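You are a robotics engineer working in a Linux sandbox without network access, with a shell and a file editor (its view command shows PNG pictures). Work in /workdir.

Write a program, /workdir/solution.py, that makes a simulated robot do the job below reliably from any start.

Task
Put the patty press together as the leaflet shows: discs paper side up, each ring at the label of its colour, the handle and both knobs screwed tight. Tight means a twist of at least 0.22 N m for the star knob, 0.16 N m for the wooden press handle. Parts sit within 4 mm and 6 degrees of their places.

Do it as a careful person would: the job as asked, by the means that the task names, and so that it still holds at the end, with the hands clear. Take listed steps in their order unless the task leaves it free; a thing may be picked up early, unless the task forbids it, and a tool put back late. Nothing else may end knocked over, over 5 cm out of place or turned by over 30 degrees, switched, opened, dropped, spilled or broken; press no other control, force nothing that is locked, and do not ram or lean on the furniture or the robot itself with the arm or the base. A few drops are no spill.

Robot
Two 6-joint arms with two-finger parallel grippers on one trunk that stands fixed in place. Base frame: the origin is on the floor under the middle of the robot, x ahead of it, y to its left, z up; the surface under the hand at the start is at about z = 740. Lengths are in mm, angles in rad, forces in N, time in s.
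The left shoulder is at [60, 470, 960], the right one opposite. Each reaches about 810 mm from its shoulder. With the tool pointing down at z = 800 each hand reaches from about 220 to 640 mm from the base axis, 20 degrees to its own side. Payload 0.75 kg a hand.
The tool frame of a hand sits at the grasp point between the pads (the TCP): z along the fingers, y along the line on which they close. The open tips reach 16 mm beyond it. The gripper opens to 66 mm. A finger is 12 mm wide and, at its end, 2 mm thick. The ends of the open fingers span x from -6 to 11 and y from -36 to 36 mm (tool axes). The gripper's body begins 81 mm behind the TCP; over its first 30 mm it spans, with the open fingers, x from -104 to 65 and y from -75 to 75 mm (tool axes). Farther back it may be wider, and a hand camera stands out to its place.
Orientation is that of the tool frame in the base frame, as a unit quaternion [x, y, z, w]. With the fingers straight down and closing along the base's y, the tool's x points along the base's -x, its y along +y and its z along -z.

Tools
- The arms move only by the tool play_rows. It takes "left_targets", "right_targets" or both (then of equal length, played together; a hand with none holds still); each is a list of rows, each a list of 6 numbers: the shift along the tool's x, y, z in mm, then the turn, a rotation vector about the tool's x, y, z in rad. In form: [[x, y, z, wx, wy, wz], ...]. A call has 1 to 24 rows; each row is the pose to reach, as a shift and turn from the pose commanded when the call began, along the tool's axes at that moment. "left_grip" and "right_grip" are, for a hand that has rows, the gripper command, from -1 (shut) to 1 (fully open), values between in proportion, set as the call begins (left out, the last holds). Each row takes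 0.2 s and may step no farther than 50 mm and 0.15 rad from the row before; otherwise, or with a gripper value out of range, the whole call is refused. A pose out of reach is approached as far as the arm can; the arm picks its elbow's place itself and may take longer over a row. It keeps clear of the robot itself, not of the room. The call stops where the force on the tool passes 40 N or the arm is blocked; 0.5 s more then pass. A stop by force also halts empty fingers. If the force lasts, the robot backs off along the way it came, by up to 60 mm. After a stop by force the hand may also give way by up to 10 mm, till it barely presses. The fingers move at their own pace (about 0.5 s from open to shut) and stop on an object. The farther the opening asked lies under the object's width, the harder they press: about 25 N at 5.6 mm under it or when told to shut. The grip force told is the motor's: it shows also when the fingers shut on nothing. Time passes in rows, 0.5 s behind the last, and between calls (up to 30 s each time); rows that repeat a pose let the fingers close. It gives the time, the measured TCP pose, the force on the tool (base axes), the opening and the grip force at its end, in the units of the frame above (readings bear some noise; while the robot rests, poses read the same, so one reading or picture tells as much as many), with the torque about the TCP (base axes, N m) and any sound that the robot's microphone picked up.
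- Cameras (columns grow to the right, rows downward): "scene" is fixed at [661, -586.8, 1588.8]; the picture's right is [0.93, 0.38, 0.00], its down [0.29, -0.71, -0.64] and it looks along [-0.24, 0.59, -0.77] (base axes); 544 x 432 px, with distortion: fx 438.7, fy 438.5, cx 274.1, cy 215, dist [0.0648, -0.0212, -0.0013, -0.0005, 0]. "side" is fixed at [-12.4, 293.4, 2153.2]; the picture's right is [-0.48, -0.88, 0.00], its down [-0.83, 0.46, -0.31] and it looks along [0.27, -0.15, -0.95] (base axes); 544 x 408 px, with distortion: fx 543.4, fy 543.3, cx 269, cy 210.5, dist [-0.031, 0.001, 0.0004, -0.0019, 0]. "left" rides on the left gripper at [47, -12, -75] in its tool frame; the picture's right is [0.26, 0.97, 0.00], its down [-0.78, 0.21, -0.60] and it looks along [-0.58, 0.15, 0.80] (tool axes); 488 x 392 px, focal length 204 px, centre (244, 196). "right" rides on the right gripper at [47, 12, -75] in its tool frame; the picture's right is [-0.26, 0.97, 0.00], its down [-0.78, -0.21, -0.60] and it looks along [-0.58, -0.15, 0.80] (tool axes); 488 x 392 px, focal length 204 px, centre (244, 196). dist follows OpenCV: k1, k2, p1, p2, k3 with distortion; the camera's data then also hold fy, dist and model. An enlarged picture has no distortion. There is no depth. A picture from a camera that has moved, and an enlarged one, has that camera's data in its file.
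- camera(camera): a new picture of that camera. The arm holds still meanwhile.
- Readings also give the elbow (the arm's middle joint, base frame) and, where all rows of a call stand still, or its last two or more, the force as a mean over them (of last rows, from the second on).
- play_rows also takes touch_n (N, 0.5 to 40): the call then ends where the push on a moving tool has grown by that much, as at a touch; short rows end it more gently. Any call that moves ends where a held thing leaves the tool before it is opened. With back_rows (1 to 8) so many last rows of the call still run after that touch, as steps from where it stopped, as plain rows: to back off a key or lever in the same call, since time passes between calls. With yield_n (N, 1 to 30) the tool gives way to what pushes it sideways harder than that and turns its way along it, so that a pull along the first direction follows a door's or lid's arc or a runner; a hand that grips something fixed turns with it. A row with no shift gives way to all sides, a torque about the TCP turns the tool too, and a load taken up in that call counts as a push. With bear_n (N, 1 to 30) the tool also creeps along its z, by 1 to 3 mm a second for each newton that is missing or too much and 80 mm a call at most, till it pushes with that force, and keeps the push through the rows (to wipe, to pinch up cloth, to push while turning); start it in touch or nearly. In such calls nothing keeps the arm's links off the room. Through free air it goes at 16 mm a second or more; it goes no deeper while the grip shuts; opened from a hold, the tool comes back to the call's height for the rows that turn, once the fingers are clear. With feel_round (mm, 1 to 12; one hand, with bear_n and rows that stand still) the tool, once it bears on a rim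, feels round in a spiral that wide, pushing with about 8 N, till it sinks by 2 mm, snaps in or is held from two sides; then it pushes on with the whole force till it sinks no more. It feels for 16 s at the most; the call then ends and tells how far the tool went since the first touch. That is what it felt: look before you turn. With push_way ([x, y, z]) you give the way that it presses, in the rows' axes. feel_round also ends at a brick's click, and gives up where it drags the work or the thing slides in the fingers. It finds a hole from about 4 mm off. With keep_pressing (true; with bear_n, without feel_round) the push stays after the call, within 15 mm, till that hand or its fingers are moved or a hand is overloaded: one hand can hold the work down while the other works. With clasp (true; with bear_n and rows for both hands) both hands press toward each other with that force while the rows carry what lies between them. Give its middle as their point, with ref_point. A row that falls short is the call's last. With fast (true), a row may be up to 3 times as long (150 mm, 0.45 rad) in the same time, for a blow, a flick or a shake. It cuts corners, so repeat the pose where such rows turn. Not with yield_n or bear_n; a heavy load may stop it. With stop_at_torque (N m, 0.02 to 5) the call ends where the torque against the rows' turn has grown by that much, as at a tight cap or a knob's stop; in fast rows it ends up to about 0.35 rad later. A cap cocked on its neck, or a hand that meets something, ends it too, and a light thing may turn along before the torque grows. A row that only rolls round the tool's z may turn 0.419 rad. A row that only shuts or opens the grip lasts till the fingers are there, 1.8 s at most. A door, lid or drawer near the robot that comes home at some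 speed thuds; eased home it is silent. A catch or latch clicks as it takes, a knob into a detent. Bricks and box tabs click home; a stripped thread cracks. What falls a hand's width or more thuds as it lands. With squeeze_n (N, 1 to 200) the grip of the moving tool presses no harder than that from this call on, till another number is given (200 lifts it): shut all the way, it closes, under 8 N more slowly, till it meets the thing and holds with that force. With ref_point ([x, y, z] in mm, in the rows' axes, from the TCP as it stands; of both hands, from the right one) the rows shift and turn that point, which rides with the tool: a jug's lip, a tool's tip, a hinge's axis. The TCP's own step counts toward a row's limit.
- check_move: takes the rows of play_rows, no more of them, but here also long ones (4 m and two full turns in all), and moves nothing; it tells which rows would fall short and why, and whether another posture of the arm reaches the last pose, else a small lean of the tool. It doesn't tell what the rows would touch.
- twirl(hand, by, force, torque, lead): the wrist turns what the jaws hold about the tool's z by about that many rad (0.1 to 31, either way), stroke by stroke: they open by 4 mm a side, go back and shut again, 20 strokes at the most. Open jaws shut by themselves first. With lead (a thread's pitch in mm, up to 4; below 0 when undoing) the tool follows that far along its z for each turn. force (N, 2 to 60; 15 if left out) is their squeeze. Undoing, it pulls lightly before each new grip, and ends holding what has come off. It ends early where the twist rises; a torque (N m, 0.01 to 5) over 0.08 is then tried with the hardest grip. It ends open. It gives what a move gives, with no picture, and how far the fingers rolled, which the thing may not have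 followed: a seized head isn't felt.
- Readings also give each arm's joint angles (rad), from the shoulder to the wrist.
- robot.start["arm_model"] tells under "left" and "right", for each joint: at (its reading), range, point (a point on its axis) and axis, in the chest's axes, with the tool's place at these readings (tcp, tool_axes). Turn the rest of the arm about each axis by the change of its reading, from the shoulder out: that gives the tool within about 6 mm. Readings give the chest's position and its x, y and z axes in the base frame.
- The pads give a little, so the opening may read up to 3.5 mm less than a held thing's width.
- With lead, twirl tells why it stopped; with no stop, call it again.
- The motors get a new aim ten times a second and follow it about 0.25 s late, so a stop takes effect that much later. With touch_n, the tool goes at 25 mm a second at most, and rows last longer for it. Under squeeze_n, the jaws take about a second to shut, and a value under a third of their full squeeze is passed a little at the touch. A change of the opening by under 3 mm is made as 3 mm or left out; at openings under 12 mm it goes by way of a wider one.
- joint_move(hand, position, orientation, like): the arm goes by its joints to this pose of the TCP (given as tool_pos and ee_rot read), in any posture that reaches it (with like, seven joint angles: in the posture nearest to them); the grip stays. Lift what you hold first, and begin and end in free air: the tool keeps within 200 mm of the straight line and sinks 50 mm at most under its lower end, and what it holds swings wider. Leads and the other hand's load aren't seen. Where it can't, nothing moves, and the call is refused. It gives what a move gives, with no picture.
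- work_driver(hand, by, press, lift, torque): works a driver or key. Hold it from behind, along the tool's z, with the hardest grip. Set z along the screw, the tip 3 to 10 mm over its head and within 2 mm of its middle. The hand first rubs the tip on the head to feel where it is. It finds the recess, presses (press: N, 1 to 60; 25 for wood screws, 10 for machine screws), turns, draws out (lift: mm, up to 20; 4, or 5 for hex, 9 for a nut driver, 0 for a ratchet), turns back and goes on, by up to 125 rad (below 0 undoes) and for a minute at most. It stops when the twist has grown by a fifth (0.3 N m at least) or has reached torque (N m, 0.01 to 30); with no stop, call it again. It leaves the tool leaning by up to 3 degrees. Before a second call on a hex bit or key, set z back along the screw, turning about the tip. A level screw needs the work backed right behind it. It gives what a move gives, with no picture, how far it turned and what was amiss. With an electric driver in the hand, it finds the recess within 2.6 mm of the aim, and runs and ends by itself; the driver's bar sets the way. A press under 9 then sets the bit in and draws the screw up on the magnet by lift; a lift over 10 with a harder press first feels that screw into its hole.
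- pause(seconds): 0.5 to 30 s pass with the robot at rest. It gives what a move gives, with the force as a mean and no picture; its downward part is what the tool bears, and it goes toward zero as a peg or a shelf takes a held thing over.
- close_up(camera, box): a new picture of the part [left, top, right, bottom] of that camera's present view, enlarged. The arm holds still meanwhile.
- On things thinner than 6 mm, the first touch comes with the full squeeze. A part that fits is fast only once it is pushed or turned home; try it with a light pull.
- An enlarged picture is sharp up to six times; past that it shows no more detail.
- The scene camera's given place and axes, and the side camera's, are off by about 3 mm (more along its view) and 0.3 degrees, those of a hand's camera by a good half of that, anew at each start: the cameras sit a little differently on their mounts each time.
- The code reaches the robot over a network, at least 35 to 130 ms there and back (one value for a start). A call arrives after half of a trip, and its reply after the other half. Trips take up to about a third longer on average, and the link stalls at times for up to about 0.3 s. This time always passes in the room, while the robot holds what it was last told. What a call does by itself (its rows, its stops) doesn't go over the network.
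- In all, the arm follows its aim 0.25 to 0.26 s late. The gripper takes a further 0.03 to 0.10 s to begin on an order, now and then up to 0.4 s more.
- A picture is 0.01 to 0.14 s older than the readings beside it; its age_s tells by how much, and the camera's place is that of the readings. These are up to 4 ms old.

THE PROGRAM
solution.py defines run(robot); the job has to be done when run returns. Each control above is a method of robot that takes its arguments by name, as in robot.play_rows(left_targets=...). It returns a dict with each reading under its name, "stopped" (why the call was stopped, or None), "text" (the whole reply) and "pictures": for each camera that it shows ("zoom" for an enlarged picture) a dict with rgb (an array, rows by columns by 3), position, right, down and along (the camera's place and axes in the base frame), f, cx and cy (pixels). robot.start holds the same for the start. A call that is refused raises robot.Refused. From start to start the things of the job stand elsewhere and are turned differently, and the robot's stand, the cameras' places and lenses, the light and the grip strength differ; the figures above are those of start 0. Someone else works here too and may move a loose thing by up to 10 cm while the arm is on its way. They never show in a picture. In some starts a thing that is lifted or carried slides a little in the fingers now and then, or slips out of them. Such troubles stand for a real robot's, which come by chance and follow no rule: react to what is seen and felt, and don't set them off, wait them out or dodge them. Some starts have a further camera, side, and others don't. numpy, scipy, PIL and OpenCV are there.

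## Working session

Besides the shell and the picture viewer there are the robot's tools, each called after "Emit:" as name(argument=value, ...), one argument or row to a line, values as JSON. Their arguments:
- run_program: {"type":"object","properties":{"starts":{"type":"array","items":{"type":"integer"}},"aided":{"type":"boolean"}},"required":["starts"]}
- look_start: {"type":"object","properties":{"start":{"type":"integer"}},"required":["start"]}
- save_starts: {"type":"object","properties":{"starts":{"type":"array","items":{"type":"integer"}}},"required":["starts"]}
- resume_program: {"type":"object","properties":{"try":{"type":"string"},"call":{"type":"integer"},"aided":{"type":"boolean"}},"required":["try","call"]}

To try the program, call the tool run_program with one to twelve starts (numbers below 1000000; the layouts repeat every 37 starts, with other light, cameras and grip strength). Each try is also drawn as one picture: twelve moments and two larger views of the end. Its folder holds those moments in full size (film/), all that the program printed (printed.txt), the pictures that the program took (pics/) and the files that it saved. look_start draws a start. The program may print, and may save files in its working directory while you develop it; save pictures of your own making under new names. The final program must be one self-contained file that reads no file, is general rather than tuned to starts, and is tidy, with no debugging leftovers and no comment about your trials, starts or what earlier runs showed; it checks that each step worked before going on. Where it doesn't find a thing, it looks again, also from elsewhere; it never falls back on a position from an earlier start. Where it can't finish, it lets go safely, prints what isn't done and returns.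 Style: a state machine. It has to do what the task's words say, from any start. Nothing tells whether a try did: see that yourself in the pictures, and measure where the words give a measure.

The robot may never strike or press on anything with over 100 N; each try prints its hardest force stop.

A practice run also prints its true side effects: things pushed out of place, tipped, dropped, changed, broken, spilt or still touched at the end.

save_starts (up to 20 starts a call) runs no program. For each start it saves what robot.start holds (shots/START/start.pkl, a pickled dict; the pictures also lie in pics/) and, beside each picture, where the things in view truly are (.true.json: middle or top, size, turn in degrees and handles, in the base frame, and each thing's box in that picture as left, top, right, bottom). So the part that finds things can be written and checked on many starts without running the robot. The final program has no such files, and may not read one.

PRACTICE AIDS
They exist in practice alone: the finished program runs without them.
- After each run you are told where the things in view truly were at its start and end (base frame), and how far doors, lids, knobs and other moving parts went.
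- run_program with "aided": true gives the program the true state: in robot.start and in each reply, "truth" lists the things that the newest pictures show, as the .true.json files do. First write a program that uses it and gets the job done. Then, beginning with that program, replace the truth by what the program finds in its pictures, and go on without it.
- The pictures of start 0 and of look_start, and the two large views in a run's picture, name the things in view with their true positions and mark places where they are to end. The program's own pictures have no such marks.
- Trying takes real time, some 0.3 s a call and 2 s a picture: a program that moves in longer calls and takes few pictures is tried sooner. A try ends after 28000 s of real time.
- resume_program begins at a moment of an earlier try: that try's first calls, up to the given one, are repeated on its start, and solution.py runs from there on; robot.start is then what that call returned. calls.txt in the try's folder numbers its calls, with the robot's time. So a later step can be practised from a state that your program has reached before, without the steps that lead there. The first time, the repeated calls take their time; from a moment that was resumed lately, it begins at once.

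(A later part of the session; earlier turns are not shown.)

Emit:
run_program(
  starts=[3,4,5,6,9,10,11,12,13,14,15,16],
  aided=true,
)

```text
start 3: the program ran to its end; ended at 1124 s after 1064 calls; force stops 5, the hardest at 46 N; side effects: none; picture: runs/028_start3/film.png
truly, at the start (base frame, mm): patty press base middle [550.0, 35.0, 797.0], turned -98.0 degrees; lifter disc middle [449.0, 282.0, 744.0], turned -86.0 degrees; red mould ring middle [620.0, 463.0, 753.0], turned 90.0 degrees; press follower middle [785.0, 324.0, 758.0], turned -176.0 degrees; lifter disc middle [427.0, 373.0, 744.0], turned -95.0 degrees; yellow mould ring middle [569.0, 267.0, 753.0], turned -68.0 degrees; press follower middle [633.0, 378.0, 758.0], turned 45.0 degrees; lifter disc middle [426.0, 458.0, 744.0], turned 66.0 degrees; green mould ring middle [541.0, 365.0, 753.0], turned -115.0 degrees; press follower middle [720.0, 415.0, 758.0], turned -35.0 degrees; press bar middle [440.0, 50.0, 752.0], turned -90.0 degrees; stop sleeve middle [560.0, -276.0, 763.0], turned 68.0 degrees; press spring middle [387.0, -112.0, 755.0], turned -100.0 degrees; stop sleeve middle [614.0, -249.0, 763.0], turned -176.0 degrees; press spring middle [669.0, -255.0, 755.0], turned -149.0 degrees; star knob middle [436.0, -156.0, 752.0], turned -99.0 degrees
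truly, at the end (base frame, mm): patty press base middle [550.0, 35.0, 797.0], turned -98.0 degrees; lifter disc middle [558.0, 34.0, 758.0], turned -40.0 degrees; red mould ring middle [569.0, 112.0, 767.0], turned 134.0 degrees; press follower middle [547.0, -42.0, 781.0], turned 168.0 degrees; lifter disc middle [546.0, -43.0, 758.0], turned 116.0 degrees; yellow mould ring middle [558.0, 34.0, 767.0], turned -68.0 degrees; press follower middle [569.0, 113.0, 781.0], turned 134.0 degrees; lifter disc middle [569.0, 111.0, 758.0], turned -129.0 degrees; green mould ring middle [547.0, -43.0, 767.0], turned -85.0 degrees; press follower middle [558.0, 34.0, 781.0], turned -20.0 degrees; press bar middle [446.0, 49.0, 752.0], turned -89.0 degrees; stop sleeve middle [578.0, 169.0, 777.0], turned 116.0 degrees; press spring middle [387.0, -112.0, 755.0], turned -100.0 degrees; stop sleeve middle [538.0, -101.0, 777.0], turned -132.0 degrees; press spring middle [669.0, -255.0, 755.0], turned -149.0 degrees; star knob middle [436.0, -156.0, 752.0], turned -99.0 degrees
carry (bar): the base is hidden from the camera
carry (bar): stopped in row 5 (left hand): the force on the tool passed its limit at 40 N (the readings are from after the stop); the commanded pose is now the measured one
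carry (bar): the base is hidden from the camera
carry (bar): stopped in row 5 (left hand): the force on the tool passed its limit at 40 N (the readings are from after the stop); the commanded pose is now the measured one
carry (bar): the base is hidden from the camera
carry (bar): stopped in row 5 (right hand): the force on the tool passed its limit at 40 N (the readings are from after the stop); the commanded pose is now the measured one
carry (bar): stopped in row 7 (right hand): the force on the tool passed its limit at 46 N (the readings are from after the stop); the commanded pose is now the measured one
carry (bar): the base is hidden from the camera
carry (bar): stopped in row 5 (left hand): the force on the tool passed its limit at 40 N (the readings are from after the stop); the commanded pose is now the measured one
Not done: bar, handle, spring on the red side's post, spring on the green side's post, knob on the red side's post, knob on the green side's post
calls 1064 cpu 101 done 11

start 4: the program ran to its end; ended at 3492 s after 3027 calls; force stops 2, the hardest at 40 N; side effects: none; picture: runs/028_start4/film.png
truly, at the start (base frame, mm): patty press base middle [514.0, -9.0, 797.0], turned -85.0 degrees; lifter disc middle [345.0, 210.0, 744.0], turned -81.0 degrees; red mould ring middle [557.0, 322.0, 753.0], turned -71.0 degrees; press follower middle [648.0, 311.0, 758.0], turned 35.0 degrees; lifter disc middle [322.0, 299.0, 744.0], turned 23.0 degrees; yellow mould ring middle [534.0, 230.0, 753.0], turned -79.0 degrees; press follower middle [438.0, 208.0, 758.0], turned 93.0 degrees; lifter disc middle [301.0, 406.0, 744.0], turned 166.0 degrees; green mould ring middle [433.0, 351.0, 753.0], turned -74.0 degrees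; press follower middle [589.0, 415.0, 758.0], turned -105.0 degrees; press bar middle [395.0, 2.0, 752.0], turned -100.0 degrees; stop sleeve middle [539.0, -240.0, 763.0], turned 95.0 degrees; press spring middle [586.0, -270.0, 755.0], turned 31.0 degrees; stop sleeve middle [363.0, -280.0, 763.0], turned 8.0 degrees; press spring middle [633.0, -251.0, 755.0], turned -153.0 degrees; star knob middle [306.0, -222.0, 752.0], turned -34.0 degrees
truly, at the end (base frame, mm): patty press base middle [490.0, -5.0, 797.0], turned -84.0 degrees; lifter disc middle [498.0, -3.0, 758.0], turned -20.0 degrees; red mould ring middle [491.0, 74.0, 767.0], turned 49.0 degrees; press follower middle [509.0, -82.0, 781.0], turned 141.0 degrees; lifter disc middle [507.0, -82.0, 758.0], turned -35.0 degrees; yellow mould ring middle [499.0, -3.0, 767.0], turned -63.0 degrees; press follower middle [491.0, 74.0, 781.0], turned -102.0 degrees; lifter disc middle [491.0, 74.0, 758.0], turned -14.0 degrees; green mould ring middle [508.0, -81.0, 767.0], turned 153.0 degrees; press follower middle [499.0, -4.0, 781.0], turned 166.0 degrees; press bar middle [498.0, -5.0, 812.0], turned -84.0 degrees; stop sleeve middle [512.0, -140.0, 777.0], turned 129.0 degrees; press spring middle [485.0, 132.0, 827.0], turned 46.0 degrees; stop sleeve middle [484.0, 132.0, 777.0], turned 58.0 degrees; press spring middle [513.0, -140.0, 827.0], turned 104.0 degrees; star knob middle [512.0, -140.0, 854.0], turned 15.0 degrees
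insert (bar): the hand is held up
carry (bar): stopped in row 4 (left hand): the force on the tool passed its limit at 40 N (the readings are from after the stop); the commanded pose is now the measured one
carry (bar): stopped in row 6 (left hand): the force on the tool passed its limit at 40 N (the readings are from after the stop); the commanded pose is now the measured one
carry (bar): the base is hidden from the camera
carry (bar): the base is hidden from the camera
carry (bar): the base is hidden from the camera
grasp (spring on the red side's post): the spring isn't seen where it should be
grasp (spring on the green side's post): the spring isn't seen where it should be
grasp (spring on the green side's post): the spring isn't seen where it should be
grasp (spring on the green side's post): the spring isn't seen where it should be
screw (knob on the red side's post): stopped in row 24 (left hand): the held thing left the tool; the commanded pose is now the measured one
screw (knob on the red side's post): the knob isn't seen where it should be
screw (knob on the red side's post): the knob isn't seen where it should be
screw (knob on the red side's post): the knob isn't seen where it should be
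screw (knob on the red side's post): the knob isn't seen where it should be
screw (knob on the red side's post): the knob isn't seen where it should be
screw (knob on the red side's post): stopped in row 1 (left hand): the held thing left the tool; the commanded pose is now the measured one
screw (knob on the green side's post): the knob isn't seen where it should be
screw (knob on the green side's post): stopped in row 13 (right hand): the held thing left the tool; the commanded pose is now the measured one
screw (knob on the green side's post): the knob isn't seen where it should be
The press is put together.
calls 3027 cpu 197 done 17

start 5: the program ran to its end; ended at 2714 s after 2268 calls; force stops 2, the hardest at 54 N; side effects: none; picture: runs/028_start5/film.png
truly, at the start (base frame, mm): patty press base middle [524.0, 9.0, 797.0], turned -89.0 degrees; lifter disc middle [373.0, 234.0, 744.0], turned 114.0 degrees; red mould ring middle [485.0, 463.0, 753.0], turned 47.0 degrees; press follower middle [335.0, 140.0, 758.0], turned -179.0 degrees; lifter disc middle [404.0, 314.0, 744.0], turned 7.0 degrees; yellow mould ring middle [497.0, 222.0, 753.0], turned -99.0 degrees; press follower middle [584.0, 259.0, 758.0], turned -108.0 degrees; lifter disc middle [337.0, 405.0, 744.0], turned -17.0 degrees; green mould ring middle [548.0, 355.0, 753.0], turned -75.0 degrees; press follower middle [637.0, 402.0, 758.0], turned 11.0 degrees; press bar middle [401.0, 8.0, 752.0], turned -91.0 degrees; stop sleeve middle [592.0, -206.0, 763.0], turned -91.0 degrees; press spring middle [494.0, -215.0, 755.0], turned 156.0 degrees; stop sleeve middle [543.0, -205.0, 763.0], turned 107.0 degrees; press spring middle [460.0, -271.0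, 755.0], turned 16.0 degrees; star knob middle [351.0, -288.0, 752.0], turned -148.0 degrees
truly, at the end (base frame, mm): patty press base middle [517.0, 16.0, 797.0], turned -85.0 degrees; lifter disc middle [524.0, 18.0, 758.0], turned -167.0 degrees; red mould ring middle [518.0, 96.0, 767.0], turned -113.0 degrees; press follower middle [517.0, 95.0, 781.0], turned 80.0 degrees; lifter disc middle [518.0, 95.0, 758.0], turned -33.0 degrees; yellow mould ring middle [524.0, 18.0, 767.0], turned -65.0 degrees; press follower middle [523.0, 18.0, 781.0], turned -89.0 degrees; lifter disc middle [531.0, -60.0, 758.0], turned -178.0 degrees; green mould ring middle [531.0, -60.0, 767.0], turned -176.0 degrees; press follower middle [530.0, -59.0, 781.0], turned -104.0 degrees; press bar middle [524.0, 18.0, 812.0], turned -85.0 degrees; stop sleeve middle [537.0, -119.0, 777.0], turned -88.0 degrees; press spring middle [537.0, -119.0, 827.0], turned 101.0 degrees; stop sleeve middle [513.0, 154.0, 777.0], turned 125.0 degrees; press spring middle [512.0, 153.0, 827.0], turned 111.0 degrees; star knob middle [513.0, 154.0, 854.0], turned -69.0 degrees
grasp (disc at the red label): the fingers don't get down beside the disc
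grasp (disc at the yellow label): the fingers don't get down beside the disc
grasp (disc at the yellow label): stopped in row 1 (left hand): the force on the tool passed its limit at 54 N (the readings are from after the stop); the commanded pose is now the measured one
grasp (disc at the yellow label): stopped in row 1 (left hand): the force on the tool passed its limit at 50 N (the readings are from after the stop); the commanded pose is now the measured one
grasp (spring on the red side's post): the spring isn't seen where it should be
grasp (spring on the red side's post): the spring isn't seen where it should be
verify (spring on the red side's post): the spring isn't seen where it should be
grasp (spring on the green side's post): the spring isn't seen where it should be
grasp (spring on the green side's post): the spring isn't seen where it should be
grasp (spring on the green side's post): the spring isn't seen where it should be
The press is put together.
calls 2268 cpu 173 done 17

start 6: the program ran to its end; ended at 3083 s after 2613 calls; force stops 0; side effects: none; picture: runs/028_start6/film.png
truly, at the start (base frame, mm): patty press base middle [505.0, -80.0, 797.0], turned -86.0 degrees; lifter disc middle [452.0, 145.0, 744.0], turned 170.0 degrees; red mould ring middle [495.0, 355.0, 753.0], turned -72.0 degrees; press follower middle [751.0, 232.0, 758.0], turned 134.0 degrees; lifter disc middle [416.0, 251.0, 744.0], turned 63.0 degrees; yellow mould ring middle [574.0, 153.0, 753.0], turned -101.0 degrees; press follower middle [655.0, 202.0, 758.0], turned 167.0 degrees; lifter disc middle [401.0, 403.0, 744.0], turned 126.0 degrees; green mould ring middle [517.0, 260.0, 753.0], turned -81.0 degrees; press follower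 middle [650.0, 350.0, 758.0], turned -112.0 degrees; press bar middle [405.0, -66.0, 752.0], turned -89.0 degrees; stop sleeve middle [599.0, -86.0, 763.0], turned 132.0 degrees; press spring middle [606.0, -413.0, 755.0], turned -132.0 degrees; stop sleeve middle [431.0, -341.0, 763.0], turned -121.0 degrees; press spring middle [596.0, -366.0, 755.0], turned 31.0 degrees; star knob middle [351.0, -288.0, 752.0], turned 9.0 degrees
truly, at the end (base frame, mm): patty press base middle [506.0, -80.0, 797.0], turned -88.0 degrees; lifter disc middle [517.0, -157.0, 758.0], turned 94.0 degrees; red mould ring middle [510.0, -1.0, 767.0], turned -117.0 degrees; press follower middle [517.0, -157.0, 781.0], turned -76.0 degrees; lifter disc middle [511.0, -2.0, 758.0], turned 20.0 degrees; yellow mould ring middle [513.0, -80.0, 767.0], turned -57.0 degrees; press follower middle [514.0, -80.0, 781.0], turned -73.0 degrees; lifter disc middle [514.0, -80.0, 758.0], turned 168.0 degrees; green mould ring middle [517.0, -157.0, 767.0], turned 175.0 degrees; press follower middle [510.0, -1.0, 781.0], turned -156.0 degrees; press bar middle [514.0, -80.0, 812.0], turned -87.0 degrees; stop sleeve middle [521.0, -216.0, 777.0], turned 58.0 degrees; press spring middle [509.0, 58.0, 827.0], turned 32.0 degrees; stop sleeve middle [509.0, 58.0, 777.0], turned 18.0 degrees; press spring middle [519.0, -216.0, 827.0], turned 164.0 degrees; star knob middle [520.0, -216.0, 854.0], turned 32.0 degrees
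grasp (sleeve on the green side's post): the sleeve isn't seen where it should be
grasp (spring on the red side's post): the spring isn't seen where it should be
grasp (spring on the red side's post): the spring isn't seen where it should be
grasp (spring on the red side's post): the spring isn't seen where it should be
grasp (spring on the red side's post): the spring isn't seen where it should be
grasp (spring on the red side's post): the spring isn't seen where it should be
The press is put together.
calls 2613 cpu 194 done 17

start 9: the program ran to its end; ended at 2928 s after 2398 calls; force stops 0; side effects: none; picture: runs/028_start9/film.png
truly, at the start (base frame, mm): patty press base middle [516.0, -134.0, 797.0], turned -91.0 degrees; lifter disc middle [413.0, 67.0, 744.0], turned 7.0 degrees; red mould ring middle [624.0, 238.0, 753.0], turned -88.0 degrees; press follower middle [338.0, 312.0, 758.0], turned 7.0 degrees; lifter disc middle [367.0, 153.0, 744.0], turned 115.0 degrees; yellow mould ring middle [502.0, 96.0, 753.0], turned 71.0 degrees; press follower middle [616.0, 123.0, 758.0], turned 79.0 degrees; lifter disc middle [469.0, 303.0, 744.0], turned -109.0 degrees; green mould ring middle [507.0, 180.0, 753.0], turned -91.0 degrees; press follower middle [723.0, 264.0, 758.0], turned -21.0 degrees; press bar middle [379.0, -145.0, 752.0], turned 79.0 degrees; stop sleeve middle [493.0, -476.0, 763.0], turned 156.0 degrees; press spring middle [585.0, -411.0, 755.0], turned -47.0 degrees; stop sleeve middle [538.0, -383.0, 763.0], turned -93.0 degrees; press spring middle [676.0, -517.0, 755.0], turned 124.0 degrees; star knob middle [365.0, -344.0, 752.0], turned -127.0 degrees
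truly, at the end (base frame, mm): patty press base middle [515.0, -133.0, 797.0], turned -91.0 degrees; lifter disc middle [525.0, -55.0, 758.0], turned -7.0 degrees; red mould ring middle [525.0, -55.0, 767.0], turned -163.0 degrees; press follower middle [525.0, -56.0, 781.0], turned -68.0 degrees; lifter disc middle [523.0, -134.0, 758.0], turned 55.0 degrees; yellow mould ring middle [523.0, -133.0, 767.0], turned 11.0 degrees; press follower middle [524.0, -133.0, 781.0], turned 4.0 degrees; lifter disc middle [521.0, -211.0, 758.0], turned 71.0 degrees; green mould ring middle [521.0, -212.0, 767.0], turned 104.0 degrees; press follower middle [521.0, -212.0, 781.0], turned 144.0 degrees; press bar middle [524.0, -134.0, 812.0], turned 89.0 degrees; stop sleeve middle [521.0, -270.0, 777.0], turned -142.0 degrees; press spring middle [525.0, 4.0, 827.0], turned -116.0 degrees; stop sleeve middle [526.0, 4.0, 777.0], turned -136.0 degrees; press spring middle [520.0, -270.0, 827.0], turned 34.0 degrees; star knob middle [525.0, 4.0, 854.0], turned -20.0 degrees
grasp (spring on the red side's post): the spring isn't seen where it should be
grasp (spring on the red side's post): the spring isn't seen where it should be
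grasp (spring on the green side's post): the spring isn't seen where it should be
grasp (spring on the green side's post): the spring isn't seen where it should be
grasp (spring on the green side's post): the spring isn't seen where it should be
The press is put together.
calls 2398 cpu 160 done 17

start 10: the program ran to its end; ended at 1868 s after 1388 calls; force stops 0; side effects: none; picture: runs/028_start10/film.png
truly, at the start (base frame, mm): patty press base middle [498.0, -53.0, 797.0], turned -90.0 degrees; lifter disc middle [377.0, 167.0, 744.0], turned -66.0 degrees; red mould ring middle [641.0, 325.0, 753.0], turned -177.0 degrees; press follower middle [574.0, 177.0, 758.0], turned -9.0 degrees; lifter disc middle [403.0, 254.0, 744.0], turned -120.0 degrees; yellow mould ring middle [492.0, 184.0, 753.0], turned -75.0 degrees; press follower middle [567.0, 293.0, 758.0], turned 174.0 degrees; lifter disc middle [444.0, 352.0, 744.0], turned 100.0 degrees; green mould ring middle [495.0, 265.0, 753.0], turned -90.0 degrees; press follower middle [756.0, 272.0, 758.0], turned -99.0 degrees; press bar middle [396.0, -54.0, 752.0], turned -88.0 degrees; stop sleeve middle [598.0, 24.0, 763.0], turned 125.0 degrees; press spring middle [588.0, -242.0, 755.0], turned -146.0 degrees; stop sleeve middle [463.0, -267.0, 763.0], turned 59.0 degrees; press spring middle [604.0, -302.0, 755.0], turned -86.0 degrees; star knob middle [399.0, -268.0, 752.0], turned 67.0 degrees
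truly, at the end (base frame, mm): patty press base middle [498.0, -53.0, 797.0], turned -90.0 degrees; lifter disc middle [505.0, 25.0, 758.0], turned -176.0 degrees; red mould ring middle [506.0, 26.0, 767.0], turned -101.0 degrees; press follower middle [506.0, -55.0, 781.0], turned 20.0 degrees; lifter disc middle [507.0, -131.0, 758.0], turned 120.0 degrees; yellow mould ring middle [507.0, -54.0, 767.0], turned -60.0 degrees; press follower middle [505.0, 27.0, 781.0], turned -81.0 degrees; lifter disc middle [506.0, -54.0, 758.0], turned 161.0 degrees; green mould ring middle [506.0, -132.0, 767.0], turned -173.0 degrees; press follower middle [507.0, -131.0, 781.0], turned -39.0 degrees; press bar middle [396.0, -54.0, 752.0], turned -88.0 degrees; stop sleeve middle [337.0, -136.0, 763.0], turned 110.0 degrees; press spring middle [588.0, -242.0, 755.0], turned -146.0 degrees; stop sleeve middle [505.0, 84.0, 777.0], turned 120.0 degrees; press spring middle [604.0, -302.0, 755.0], turned -86.0 degrees; star knob middle [399.0, -268.0, 752.0], turned 67.0 degrees
grasp (green ring): the green ring isn't seen where it should be
grasp (sleeve on the green side's post): the sleeve isn't seen where it should be
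grasp (sleeve on the green side's post): the fingers haven't got the sleeve
grasp (sleeve on the green side's post): the fingers don't get down beside the sleeve
Not done: sleeve on the green side's post, bar, handle, spring on the red side's post, spring on the green side's post, knob on the red side's post, knob on the green side's post
calls 1388 cpu 349 done 10

start 11: the program ran to its end; ended at 2651 s after 2090 calls; force stops 0; side effects: none; picture: runs/028_start11/film.png
truly, at the start (base frame, mm): patty press base middle [475.0, -57.0, 797.0], turned -88.0 degrees; lifter disc middle [345.0, 162.0, 744.0], turned -90.0 degrees; red mould ring middle [437.0, 354.0, 753.0], turned 16.0 degrees; press follower middle [531.0, 221.0, 758.0], turned 9.0 degrees; lifter disc middle [371.0, 233.0, 744.0], turned 178.0 degrees; yellow mould ring middle [438.0, 155.0, 753.0], turned -92.0 degrees; press follower middle [670.0, 212.0, 758.0], turned -24.0 degrees; lifter disc middle [265.0, 254.0, 744.0], turned 159.0 degrees; green mould ring middle [448.0, 253.0, 753.0], turned -81.0 degrees; press follower middle [522.0, 349.0, 758.0], turned 171.0 degrees; press bar middle [342.0, -76.0, 752.0], turned -103.0 degrees; stop sleeve middle [645.0, -426.0, 763.0], turned -151.0 degrees; press spring middle [555.0, -155.0, 755.0], turned -2.0 degrees; stop sleeve middle [598.0, -330.0, 763.0], turned 120.0 degrees; press spring middle [412.0, -468.0, 755.0], turned 137.0 degrees; star knob middle [423.0, -309.0, 752.0], turned 18.0 degrees
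truly, at the end (base frame, mm): patty press base middle [474.0, -54.0, 797.0], turned -88.0 degrees; lifter disc middle [479.0, 25.0, 758.0], turned -77.0 degrees; red mould ring middle [479.0, 24.0, 767.0], turned -151.0 degrees; press follower middle [482.0, -53.0, 781.0], turned 83.0 degrees; lifter disc middle [481.0, -53.0, 758.0], turned 72.0 degrees; yellow mould ring middle [481.0, -53.0, 767.0], turned -33.0 degrees; press follower middle [482.0, -132.0, 781.0], turned 126.0 degrees; lifter disc middle [484.0, -131.0, 758.0], turned 98.0 degrees; green mould ring middle [483.0, -132.0, 767.0], turned 129.0 degrees; press follower middle [479.0, 24.0, 781.0], turned -54.0 degrees; press bar middle [481.0, -54.0, 812.0], turned -88.0 degrees; stop sleeve middle [477.0, 83.0, 777.0], turned -151.0 degrees; press spring middle [485.0, -191.0, 827.0], turned 41.0 degrees; stop sleeve middle [485.0, -190.0, 777.0], turned 105.0 degrees; press spring middle [477.0, 84.0, 827.0], turned 16.0 degrees; star knob middle [478.0, 83.0, 854.0], turned 65.0 degrees
grasp (spring on the green side's post): the spring isn't seen where it should be
grasp (spring on the green side's post): the spring isn't seen where it should be
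grasp (spring on the green side's post): the spring isn't seen where it should be
grasp (spring on the green side's post): the spring isn't seen where it should be
grasp (spring on the green side's post): the spring isn't seen where it should be
grasp (spring on the green side's post): the spring isn't seen where it should be
verify (spring on the green side's post): the spring isn't seen where it should be
screw (knob on the red side's post): the knob isn't seen where it should be
screw (knob on the red side's post): the knob isn't seen where it should be
The press is put together.
calls 2090 cpu 153 done 17

start 12: the program ran to its end; ended at 2489 s after 1966 calls; force stops 0; side effects: none; picture: runs/028_start12/film.png
truly, at the start (base frame, mm): patty press base middle [506.0, -23.0, 797.0], turned -92.0 degrees; lifter disc middle [384.0, 206.0, 744.0], turned -61.0 degrees; red mould ring middle [497.0, 392.0, 753.0], turned -89.0 degrees; press follower middle [584.0, 224.0, 758.0], turned -161.0 degrees; lifter disc middle [418.0, 348.0, 744.0], turned 4.0 degrees; yellow mould ring middle [492.0, 215.0, 753.0], turned -79.0 degrees; press follower middle [755.0, 334.0, 758.0], turned -154.0 degrees; lifter disc middle [355.0, 433.0, 744.0], turned -83.0 degrees; green mould ring middle [574.0, 347.0, 753.0], turned -92.0 degrees; press follower middle [654.0, 324.0, 758.0], turned 179.0 degrees; press bar middle [409.0, -2.0, 752.0], turned -88.0 degrees; stop sleeve middle [446.0, -225.0, 763.0], turned -172.0 degrees; press spring middle [348.0, 10.0, 755.0], turned 101.0 degrees; stop sleeve middle [603.0, -37.0, 763.0], turned 75.0 degrees; press spring middle [432.0, -288.0, 755.0], turned 90.0 degrees; star knob middle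 [342.0, -125.0, 752.0], turned 95.0 degrees
truly, at the end (base frame, mm): patty press base middle [505.0, -21.0, 797.0], turned -91.0 degrees; lifter disc middle [513.0, -21.0, 758.0], turned -165.0 degrees; red mould ring middle [514.0, 58.0, 767.0], turned -119.0 degrees; press follower middle [514.0, 58.0, 781.0], turned -71.0 degrees; lifter disc middle [512.0, -100.0, 758.0], turned -39.0 degrees; yellow mould ring middle [512.0, -20.0, 767.0], turned -48.0 degrees; press follower middle [513.0, -101.0, 781.0], turned -167.0 degrees; lifter disc middle [514.0, 57.0, 758.0], turned 82.0 degrees; green mould ring middle [512.0, -100.0, 767.0], turned 103.0 degrees; press follower middle [512.0, -20.0, 781.0], turned -180.0 degrees; press bar middle [513.0, -22.0, 812.0], turned -91.0 degrees; stop sleeve middle [515.0, 116.0, 777.0], turned -127.0 degrees; press spring middle [516.0, 116.0, 827.0], turned 130.0 degrees; stop sleeve middle [510.0, -158.0, 777.0], turned 166.0 degrees; press spring middle [511.0, -158.0, 827.0], turned 106.0 degrees; star knob middle [515.0, 116.0, 854.0], turned 148.0 degrees
verify (spring on the red side's post): the spring isn't seen where it should be
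The press is put together.
calls 1966 cpu 139 done 17

start 13: the program ran to its end; ended at 2260 s after 1909 calls; force stops 0; side effects: none; picture: runs/028_start13/film.png
truly, at the start (base frame, mm): patty press base middle [430.0, -49.0, 797.0], turned 90.0 degrees; lifter disc middle [363.0, 177.0, 744.0], turned 83.0 degrees; red mould ring middle [532.0, 360.0, 753.0], turned 76.0 degrees; press follower middle [523.0, 264.0, 758.0], turned -97.0 degrees; lifter disc middle [300.0, 266.0, 744.0], turned -89.0 degrees; yellow mould ring middle [462.0, 165.0, 753.0], turned -106.0 degrees; press follower middle [599.0, 232.0, 758.0], turned -160.0 degrees; lifter disc middle [370.0, 259.0, 744.0], turned 172.0 degrees; green mould ring middle [445.0, 265.0, 753.0], turned -90.0 degrees; press follower middle [663.0, 336.0, 758.0], turned 77.0 degrees; press bar middle [304.0, -40.0, 752.0], turned -93.0 degrees; stop sleeve middle [366.0, -268.0, 763.0], turned 156.0 degrees; press spring middle [480.0, -431.0, 755.0], turned 3.0 degrees; stop sleeve middle [435.0, -265.0, 763.0], turned 162.0 degrees; press spring middle [540.0, -357.0, 755.0], turned 166.0 degrees; star knob middle [306.0, -269.0, 752.0], turned -91.0 degrees
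truly, at the end (base frame, mm): patty press base middle [430.0, -49.0, 797.0], turned 90.0 degrees; lifter disc middle [421.0, -126.0, 758.0], turned -6.0 degrees; red mould ring middle [421.0, -126.0, 767.0], turned 106.0 degrees; press follower middle [420.0, -126.0, 781.0], turned -21.0 degrees; lifter disc middle [423.0, 29.0, 758.0], turned 16.0 degrees; yellow mould ring middle [422.0, -49.0, 767.0], turned -107.0 degrees; press follower middle [422.0, 30.0, 781.0], turned -55.0 degrees; lifter disc middle [422.0, -49.0, 758.0], turned 80.0 degrees; green mould ring middle [422.0, 30.0, 767.0], turned 15.0 degrees; press follower middle [422.0, -49.0, 781.0], turned 17.0 degrees; press bar middle [423.0, -49.0, 812.0], turned -90.0 degrees; stop sleeve middle [422.0, -185.0, 777.0], turned -144.0 degrees; press spring middle [421.0, -186.0, 827.0], turned 33.0 degrees; stop sleeve middle [423.0, 89.0, 777.0], turned 102.0 degrees; press spring middle [423.0, 89.0, 827.0], turned 65.0 degrees; star knob middle [423.0, 88.0, 854.0], turned -102.0 degrees
grasp (spring on the red side's post): the spring isn't seen where it should be
grasp (spring on the green side's post): the spring isn't seen where it should be
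carry (knob on the green side's post): the base is hidden from the camera
The press is put together.
calls 1909 cpu 118 done 17

start 14: the program ran to its end; ended at 1450 s after 1387 calls; force stops 4, the hardest at 44 N; side effects: none; picture: runs/028_start14/film.png
truly, at the start (base frame, mm): patty press base middle [526.0, -11.0, 797.0], turned -90.0 degrees; lifter disc middle [372.0, 208.0, 744.0], turned -138.0 degrees; red mould ring middle [593.0, 406.0, 753.0], turned -76.0 degrees; press follower middle [587.0, 228.0, 758.0], turned -91.0 degrees; lifter disc middle [393.0, 326.0, 744.0], turned 94.0 degrees; yellow mould ring middle [465.0, 206.0, 753.0], turned -76.0 degrees; press follower middle [680.0, 329.0, 758.0], turned -98.0 degrees; lifter disc middle [362.0, 420.0, 744.0], turned 175.0 degrees; green mould ring middle [491.0, 315.0, 753.0], turned -102.0 degrees; press follower middle [591.0, 307.0, 758.0], turned 81.0 degrees; press bar middle [368.0, -8.0, 752.0], turned -83.0 degrees; stop sleeve middle [583.0, -252.0, 763.0], turned 41.0 degrees; press spring middle [627.0, -290.0, 755.0], turned 83.0 degrees; stop sleeve middle [488.0, -387.0, 763.0], turned -35.0 degrees; press spring middle [522.0, -281.0, 755.0], turned -92.0 degrees; star knob middle [375.0, -209.0, 752.0], turned 43.0 degrees
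truly, at the end (base frame, mm): patty press base middle [526.0, -11.0, 797.0], turned -90.0 degrees; lifter disc middle [534.0, -11.0, 758.0], turned 102.0 degrees; red mould ring middle [534.0, 67.0, 767.0], turned -120.0 degrees; press follower middle [536.0, -90.0, 781.0], turned 149.0 degrees; lifter disc middle [534.0, -89.0, 758.0], turned 19.0 degrees; yellow mould ring middle [535.0, -11.0, 767.0], turned -166.0 degrees; press follower middle [536.0, -11.0, 781.0], turned -82.0 degrees; lifter disc middle [533.0, 67.0, 758.0], turned 11.0 degrees; green mould ring middle [535.0, -90.0, 767.0], turned -129.0 degrees; press follower middle [534.0, 67.0, 781.0], turned -174.0 degrees; press bar middle [413.0, -14.0, 752.0], turned -87.0 degrees; stop sleeve middle [534.0, -149.0, 777.0], turned 71.0 degrees; press spring middle [627.0, -290.0, 755.0], turned 83.0 degrees; stop sleeve middle [533.0, 126.0, 777.0], turned -3.0 degrees; press spring middle [522.0, -281.0, 755.0], turned -92.0 degrees; star knob middle [375.0, -209.0, 752.0], turned 43.0 degrees
carry (bar): the base is hidden from the camera
carry (bar): the base is hidden from the camera
carry (bar): the base is hidden from the camera
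carry (bar): stopped in row 5 (right hand): the force on the tool passed its limit at 40 N (the readings are from after the stop); the commanded pose is now the measured one
carry (bar): the base is hidden from the camera
carry (bar): the base is hidden from the camera
carry (bar): the base is hidden from the camera
insert (bar): the hand is held up
carry (bar): stopped in row 4 (left hand): the force on the tool passed its limit at 40 N (the readings are from after the stop); the commanded pose is now the measured one
carry (bar): stopped in row 6 (left hand): the force on the tool passed its limit at 40 N (the readings are from after the stop); the commanded pose is now the measured one
carry (bar): stopped in row 6 (left hand): the force on the tool passed its limit at 44 N (the readings are from after the stop); the commanded pose is now the measured one
Not done: bar, handle, spring on the red side's post, spring on the green side's post, knob on the red side's post, knob on the green side's post
calls 1387 cpu 140 done 11

start 15: the program ran to its end; ended at 1507 s after 1255 calls; force stops 0; side effects: none; picture: runs/028_start15/film.png
truly, at the start (base frame, mm): patty press base middle [479.0, -221.0, 797.0], turned -76.0 degrees; lifter disc middle [372.0, 145.0, 744.0], turned -96.0 degrees; red mould ring middle [446.0, 302.0, 753.0], turned -140.0 degrees; press follower middle [413.0, 63.0, 758.0], turned 77.0 degrees; lifter disc middle [355.0, 215.0, 744.0], turned -90.0 degrees; yellow mould ring middle [500.0, 68.0, 753.0], turned -79.0 degrees; press follower middle [608.0, 316.0, 758.0], turned 105.0 degrees; lifter disc middle [285.0, 239.0, 744.0], turned 165.0 degrees; green mould ring middle [445.0, 215.0, 753.0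], turned -90.0 degrees; press follower middle [552.0, 213.0, 758.0], turned -50.0 degrees; press bar middle [327.0, -56.0, 752.0], turned -86.0 degrees; stop sleeve middle [546.0, -487.0, 763.0], turned 109.0 degrees; press spring middle [452.0, -501.0, 755.0], turned -88.0 degrees; stop sleeve middle [497.0, -437.0, 763.0], turned 153.0 degrees; press spring middle [384.0, -457.0, 755.0], turned 161.0 degrees; star knob middle [355.0, -325.0, 752.0], turned 118.0 degrees
truly, at the end (base frame, mm): patty press base middle [479.0, -221.0, 797.0], turned -76.0 degrees; lifter disc middle [468.0, -144.0, 758.0], turned -51.0 degrees; red mould ring middle [468.0, -143.0, 767.0], turned -115.0 degrees; press follower middle [468.0, -144.0, 781.0], turned -178.0 degrees; lifter disc middle [506.0, -294.0, 758.0], turned -90.0 degrees; yellow mould ring middle [487.0, -218.0, 767.0], turned -50.0 degrees; press follower middle [488.0, -218.0, 781.0], turned 89.0 degrees; lifter disc middle [487.0, -218.0, 758.0], turned -90.0 degrees; green mould ring middle [506.0, -294.0, 767.0], turned -136.0 degrees; press follower middle [506.0, -294.0, 781.0], turned -125.0 degrees; press bar middle [487.0, -219.0, 812.0], turned -76.0 degrees; stop sleeve middle [454.0, -86.0, 777.0], turned -177.0 degrees; press spring middle [452.0, -501.0, 755.0], turned -88.0 degrees; stop sleeve middle [520.0, -352.0, 777.0], turned -161.0 degrees; press spring middle [384.0, -457.0, 755.0], turned 161.0 degrees; star knob middle [355.0, -325.0, 752.0], turned 118.0 degrees
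grasp (red ring): the red ring isn't seen where it should be
Not done: handle, spring on the red side's post, spring on the green side's post, knob on the red side's post, knob on the green side's post
calls 1255 cpu 186 done 12

start 16: the program ran to its end; ended at 2100 s after 1685 calls; force stops 0; side effects: none; picture: runs/028_start16/film.png
truly, at the start (base frame, mm): patty press base middle [396.0, -47.0, 797.0], turned 98.0 degrees; lifter disc middle [351.0, 169.0, 744.0], turned -81.0 degrees; red mould ring middle [529.0, 358.0, 753.0], turned -102.0 degrees; press follower middle [522.0, -63.0, 758.0], turned -103.0 degrees; lifter disc middle [456.0, 271.0, 744.0], turned -166.0 degrees; yellow mould ring middle [514.0, 182.0, 753.0], turned -91.0 degrees; press follower middle [528.0, 100.0, 758.0], turned -102.0 degrees; lifter disc middle [425.0, 363.0, 744.0], turned -157.0 degrees; green mould ring middle [658.0, 259.0, 753.0], turned 97.0 degrees; press follower middle [307.0, 250.0, 758.0], turned -81.0 degrees; press bar middle [293.0, -105.0, 752.0], turned -89.0 degrees; stop sleeve middle [511.0, -213.0, 763.0], turned -166.0 degrees; press spring middle [542.0, -121.0, 755.0], turned -151.0 degrees; stop sleeve middle [355.0, -373.0, 763.0], turned 138.0 degrees; press spring middle [376.0, -424.0, 755.0], turned 39.0 degrees; star knob middle [314.0, -300.0, 752.0], turned 28.0 degrees
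truly, at the end (base frame, mm): patty press base middle [396.0, -47.0, 797.0], turned 98.0 degrees; lifter disc middle [378.0, 30.0, 758.0], turned 9.0 degrees; red mould ring middle [398.0, -125.0, 767.0], turned 123.0 degrees; press follower middle [398.0, -126.0, 781.0], turned 122.0 degrees; lifter disc middle [398.0, -125.0, 758.0], turned 88.0 degrees; yellow mould ring middle [389.0, -49.0, 767.0], turned -135.0 degrees; press follower middle [378.0, 29.0, 781.0], turned 17.0 degrees; lifter disc middle [389.0, -48.0, 758.0], turned 98.0 degrees; green mould ring middle [378.0, 30.0, 767.0], turned 172.0 degrees; press follower middle [390.0, -49.0, 781.0], turned 85.0 degrees; press bar middle [389.0, -48.0, 812.0], turned -82.0 degrees; stop sleeve middle [371.0, 88.0, 777.0], turned -166.0 degrees; press spring middle [371.0, 89.0, 827.0], turned -180.0 degrees; stop sleeve middle [407.0, -184.0, 777.0], turned -178.0 degrees; press spring middle [407.0, -184.0, 827.0], turned 8.0 degrees; star knob middle [370.0, 88.0, 854.0], turned -43.0 degrees
grasp (spring on the red side's post): the spring isn't seen where it should be
grasp (spring on the red side's post): the spring isn't seen where it should be
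grasp (spring on the red side's post): the spring isn't seen where it should be
grasp (spring on the green side's post): the spring isn't seen where it should be
grasp (spring on the green side's post): the spring isn't seen where it should be
grasp (spring on the green side's post): the spring isn't seen where it should be
The press is put together.
calls 1685 cpu 114 done 17
```

```bash
cd /workdir; for d in runs/028*; do echo $d $(grep -o "real=[0-9]*" $d/notes.txt | tail -1); done | tr '\n' ' '; echo; grep -n -A32 "grasp bar" runs/028_start3/notes.txt | head -44 | cut -c1-160
```

```text
runs/028_start10 real=1973 runs/028_start11 real=4842 runs/028_start12 real=4474 runs/028_start13 real=4112 runs/028_start14 real=1626 runs/028_start15 real=1627 runs/028_start16 real=3721 runs/028_start3 real=1283 runs/028_start4 real=6548 runs/028_start5 real=4976 runs/028_start6 real=5386 runs/028_start9 real=5472 
384:[797] grasp bar t=852 cpu=80 real=989
385-      come_down_to 6 calls [-1.2  0.3 -1.1  0.1  0.3 -0.4]
386-   fit146 locate bar sup 0.99 n 254 [ 1.1 -0.1 -0.1 -0.1  0.5 -0.2]
387-      at [438.8  48.8 740. ] [   0.9 -119.3  -14. ] err [-1.2 -1.2  0. ] tilt 0
388-      lower 9 calls [-1.2  0.3 -0.3  0.3  0.4 -0.6] [   1.1 -118.    -4.9] 0.3 0.9 0.8 0.6 1.0 0.9 0.5 1.3 1.2 
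389-   fit147 see_held bar sup 0.97 n 176 [-0.6 -0.1  0.4  0.8 -0.3 -1.1]
390-      held [ 9.2 -0.2 16.1] w 33.7 err [-0.7 -1.8  0.3] tilt 1
391-[819] carry bar t=872 cpu=80 real=1005
392-   fit148 see_held bar sup 0.96 n 173 [ 0.4 -0.2 -0.5 -0.1  0.1  0.1]
393-      held [ 9.6 -0.3 15.6] w 33.7 err [-2.3 -1.6  0.6] tilt 2
394-   fit149 track_base base sup 0.00 n 0 [0. 0. 0. 0. 0. 0.]
395-      base err [-1. -1.  0.] tilt 0 | held err [-1.3 -1.6  0.6] tilt 2
396-   fit150 see_held bar sup 0.97 n 175 [ 0.3 -0.  -0.4  0.1  0.  -0.1]
397-      held [ 9.9 -0.3 15.2] w 33.7 err [-1.8 -0.7  0.4] tilt 1
398-   fit151 track_base base sup 0.00 n 0 [0. 0. 0. 0. 0. 0.]
399-      base err [-1. -1.  0.] tilt 0 | held err [-1.8 -0.7  1.4] tilt 1
400-   TROUBLE the base is hidden from the camera
401-[827] recover bar t=878 cpu=81 real=1014
402-[828] carry bar t=879 cpu=81 real=1015
403-   STOP 829 stopped in row 5 (left hand): the force on the tool passed its limit at 40 N (the readings are from after the stop); the commanded pose is now t
404-   TROUBLE stopped in row 5 (left hand): the force on the tool passed its limit at 40 N (the readings are from after the stop); the commanded pose is now th
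405-[830] recover bar t=882 cpu=81 real=1020
406-[831] carry bar t=882 cpu=81 real=1022
407-   fit152 see_held bar sup 0.98 n 175 [-0.8  0.2  0.1 -0.9 -0.6  0.4]
408-      held [ 9.1 -0.1 15.3] w 33.7 err [-1.2 -1.2  0.6] tilt 2
409-   fit153 track_base base sup 0.00 n 0 [0. 0. 0. 0. 0. 0.]
410-[835] set_down bar t=886 cpu=83 real=1031
411-      come_down_to 5 calls [ 0.5 -1.1  3.  -0.2 -0.4 -0.5]
412-   fit154 see_held bar sup 0.96 n 175 [-0.4  0.1  0.6  0.2 -0.   0. ]
413-      held [ 8.7 -0.  15.9] w 33.7 err [-1.6 -1.8 -0.1] tilt 1
414-      lower 7 calls [-1.   0.9 -1.3  0.5 -0.9 -0.2] [   1.6 -118.2  -13.7] 1.1 1.7 0.9 1.0 1.0 1.1 1.3 
415-[858] choose bar t=907 cpu=83 real=1051
416-   plan left 48 2.2 10.4 [439.7  47.9 752. ] None
--
419:[862] grasp bar t=911 cpu=86 real=1057
420-      come_down_to 6 calls [-1.3  0.8 -2.   0.2  0.3 -0.3]
421-   fit156 locate bar sup 1.00 n 222 [-0.1  0.1 -0.2 -0.1  0.3  0.1]
422-      at [440.2  48.1 740. ] [   1.3 -117.9  -14. ] err [-0.8 -1.9 -0. ] tilt 0
423-      lower 8 calls [0.8 0.2 0.4 0.1 0.2 0.1] [   1.6 -118.7   -5.5] 1.2 0.6 1.2 0.5 1.1 0.6 0.5 0.9 
424-   fit157 see_held bar sup 0.96 n 194 [ 0.1 -0.2 -0.2  0.8 -0.3 -0.8]
425-      held [ 9.1 -0.2 16.4] w 33.7 err [-0.8 -1.7  0.8] tilt 1
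426-[883] carry bar t=930 cpu=86 real=1074
427-   fit158 see_held bar sup 0.95 n 190 [ 0.2  0.1 -0.2 -0.2 -0.   0.2]
428-      held [ 9.3 -0.1 16.3] w 33.7 err [-1.6 -1.4  0.1] tilt 1
```

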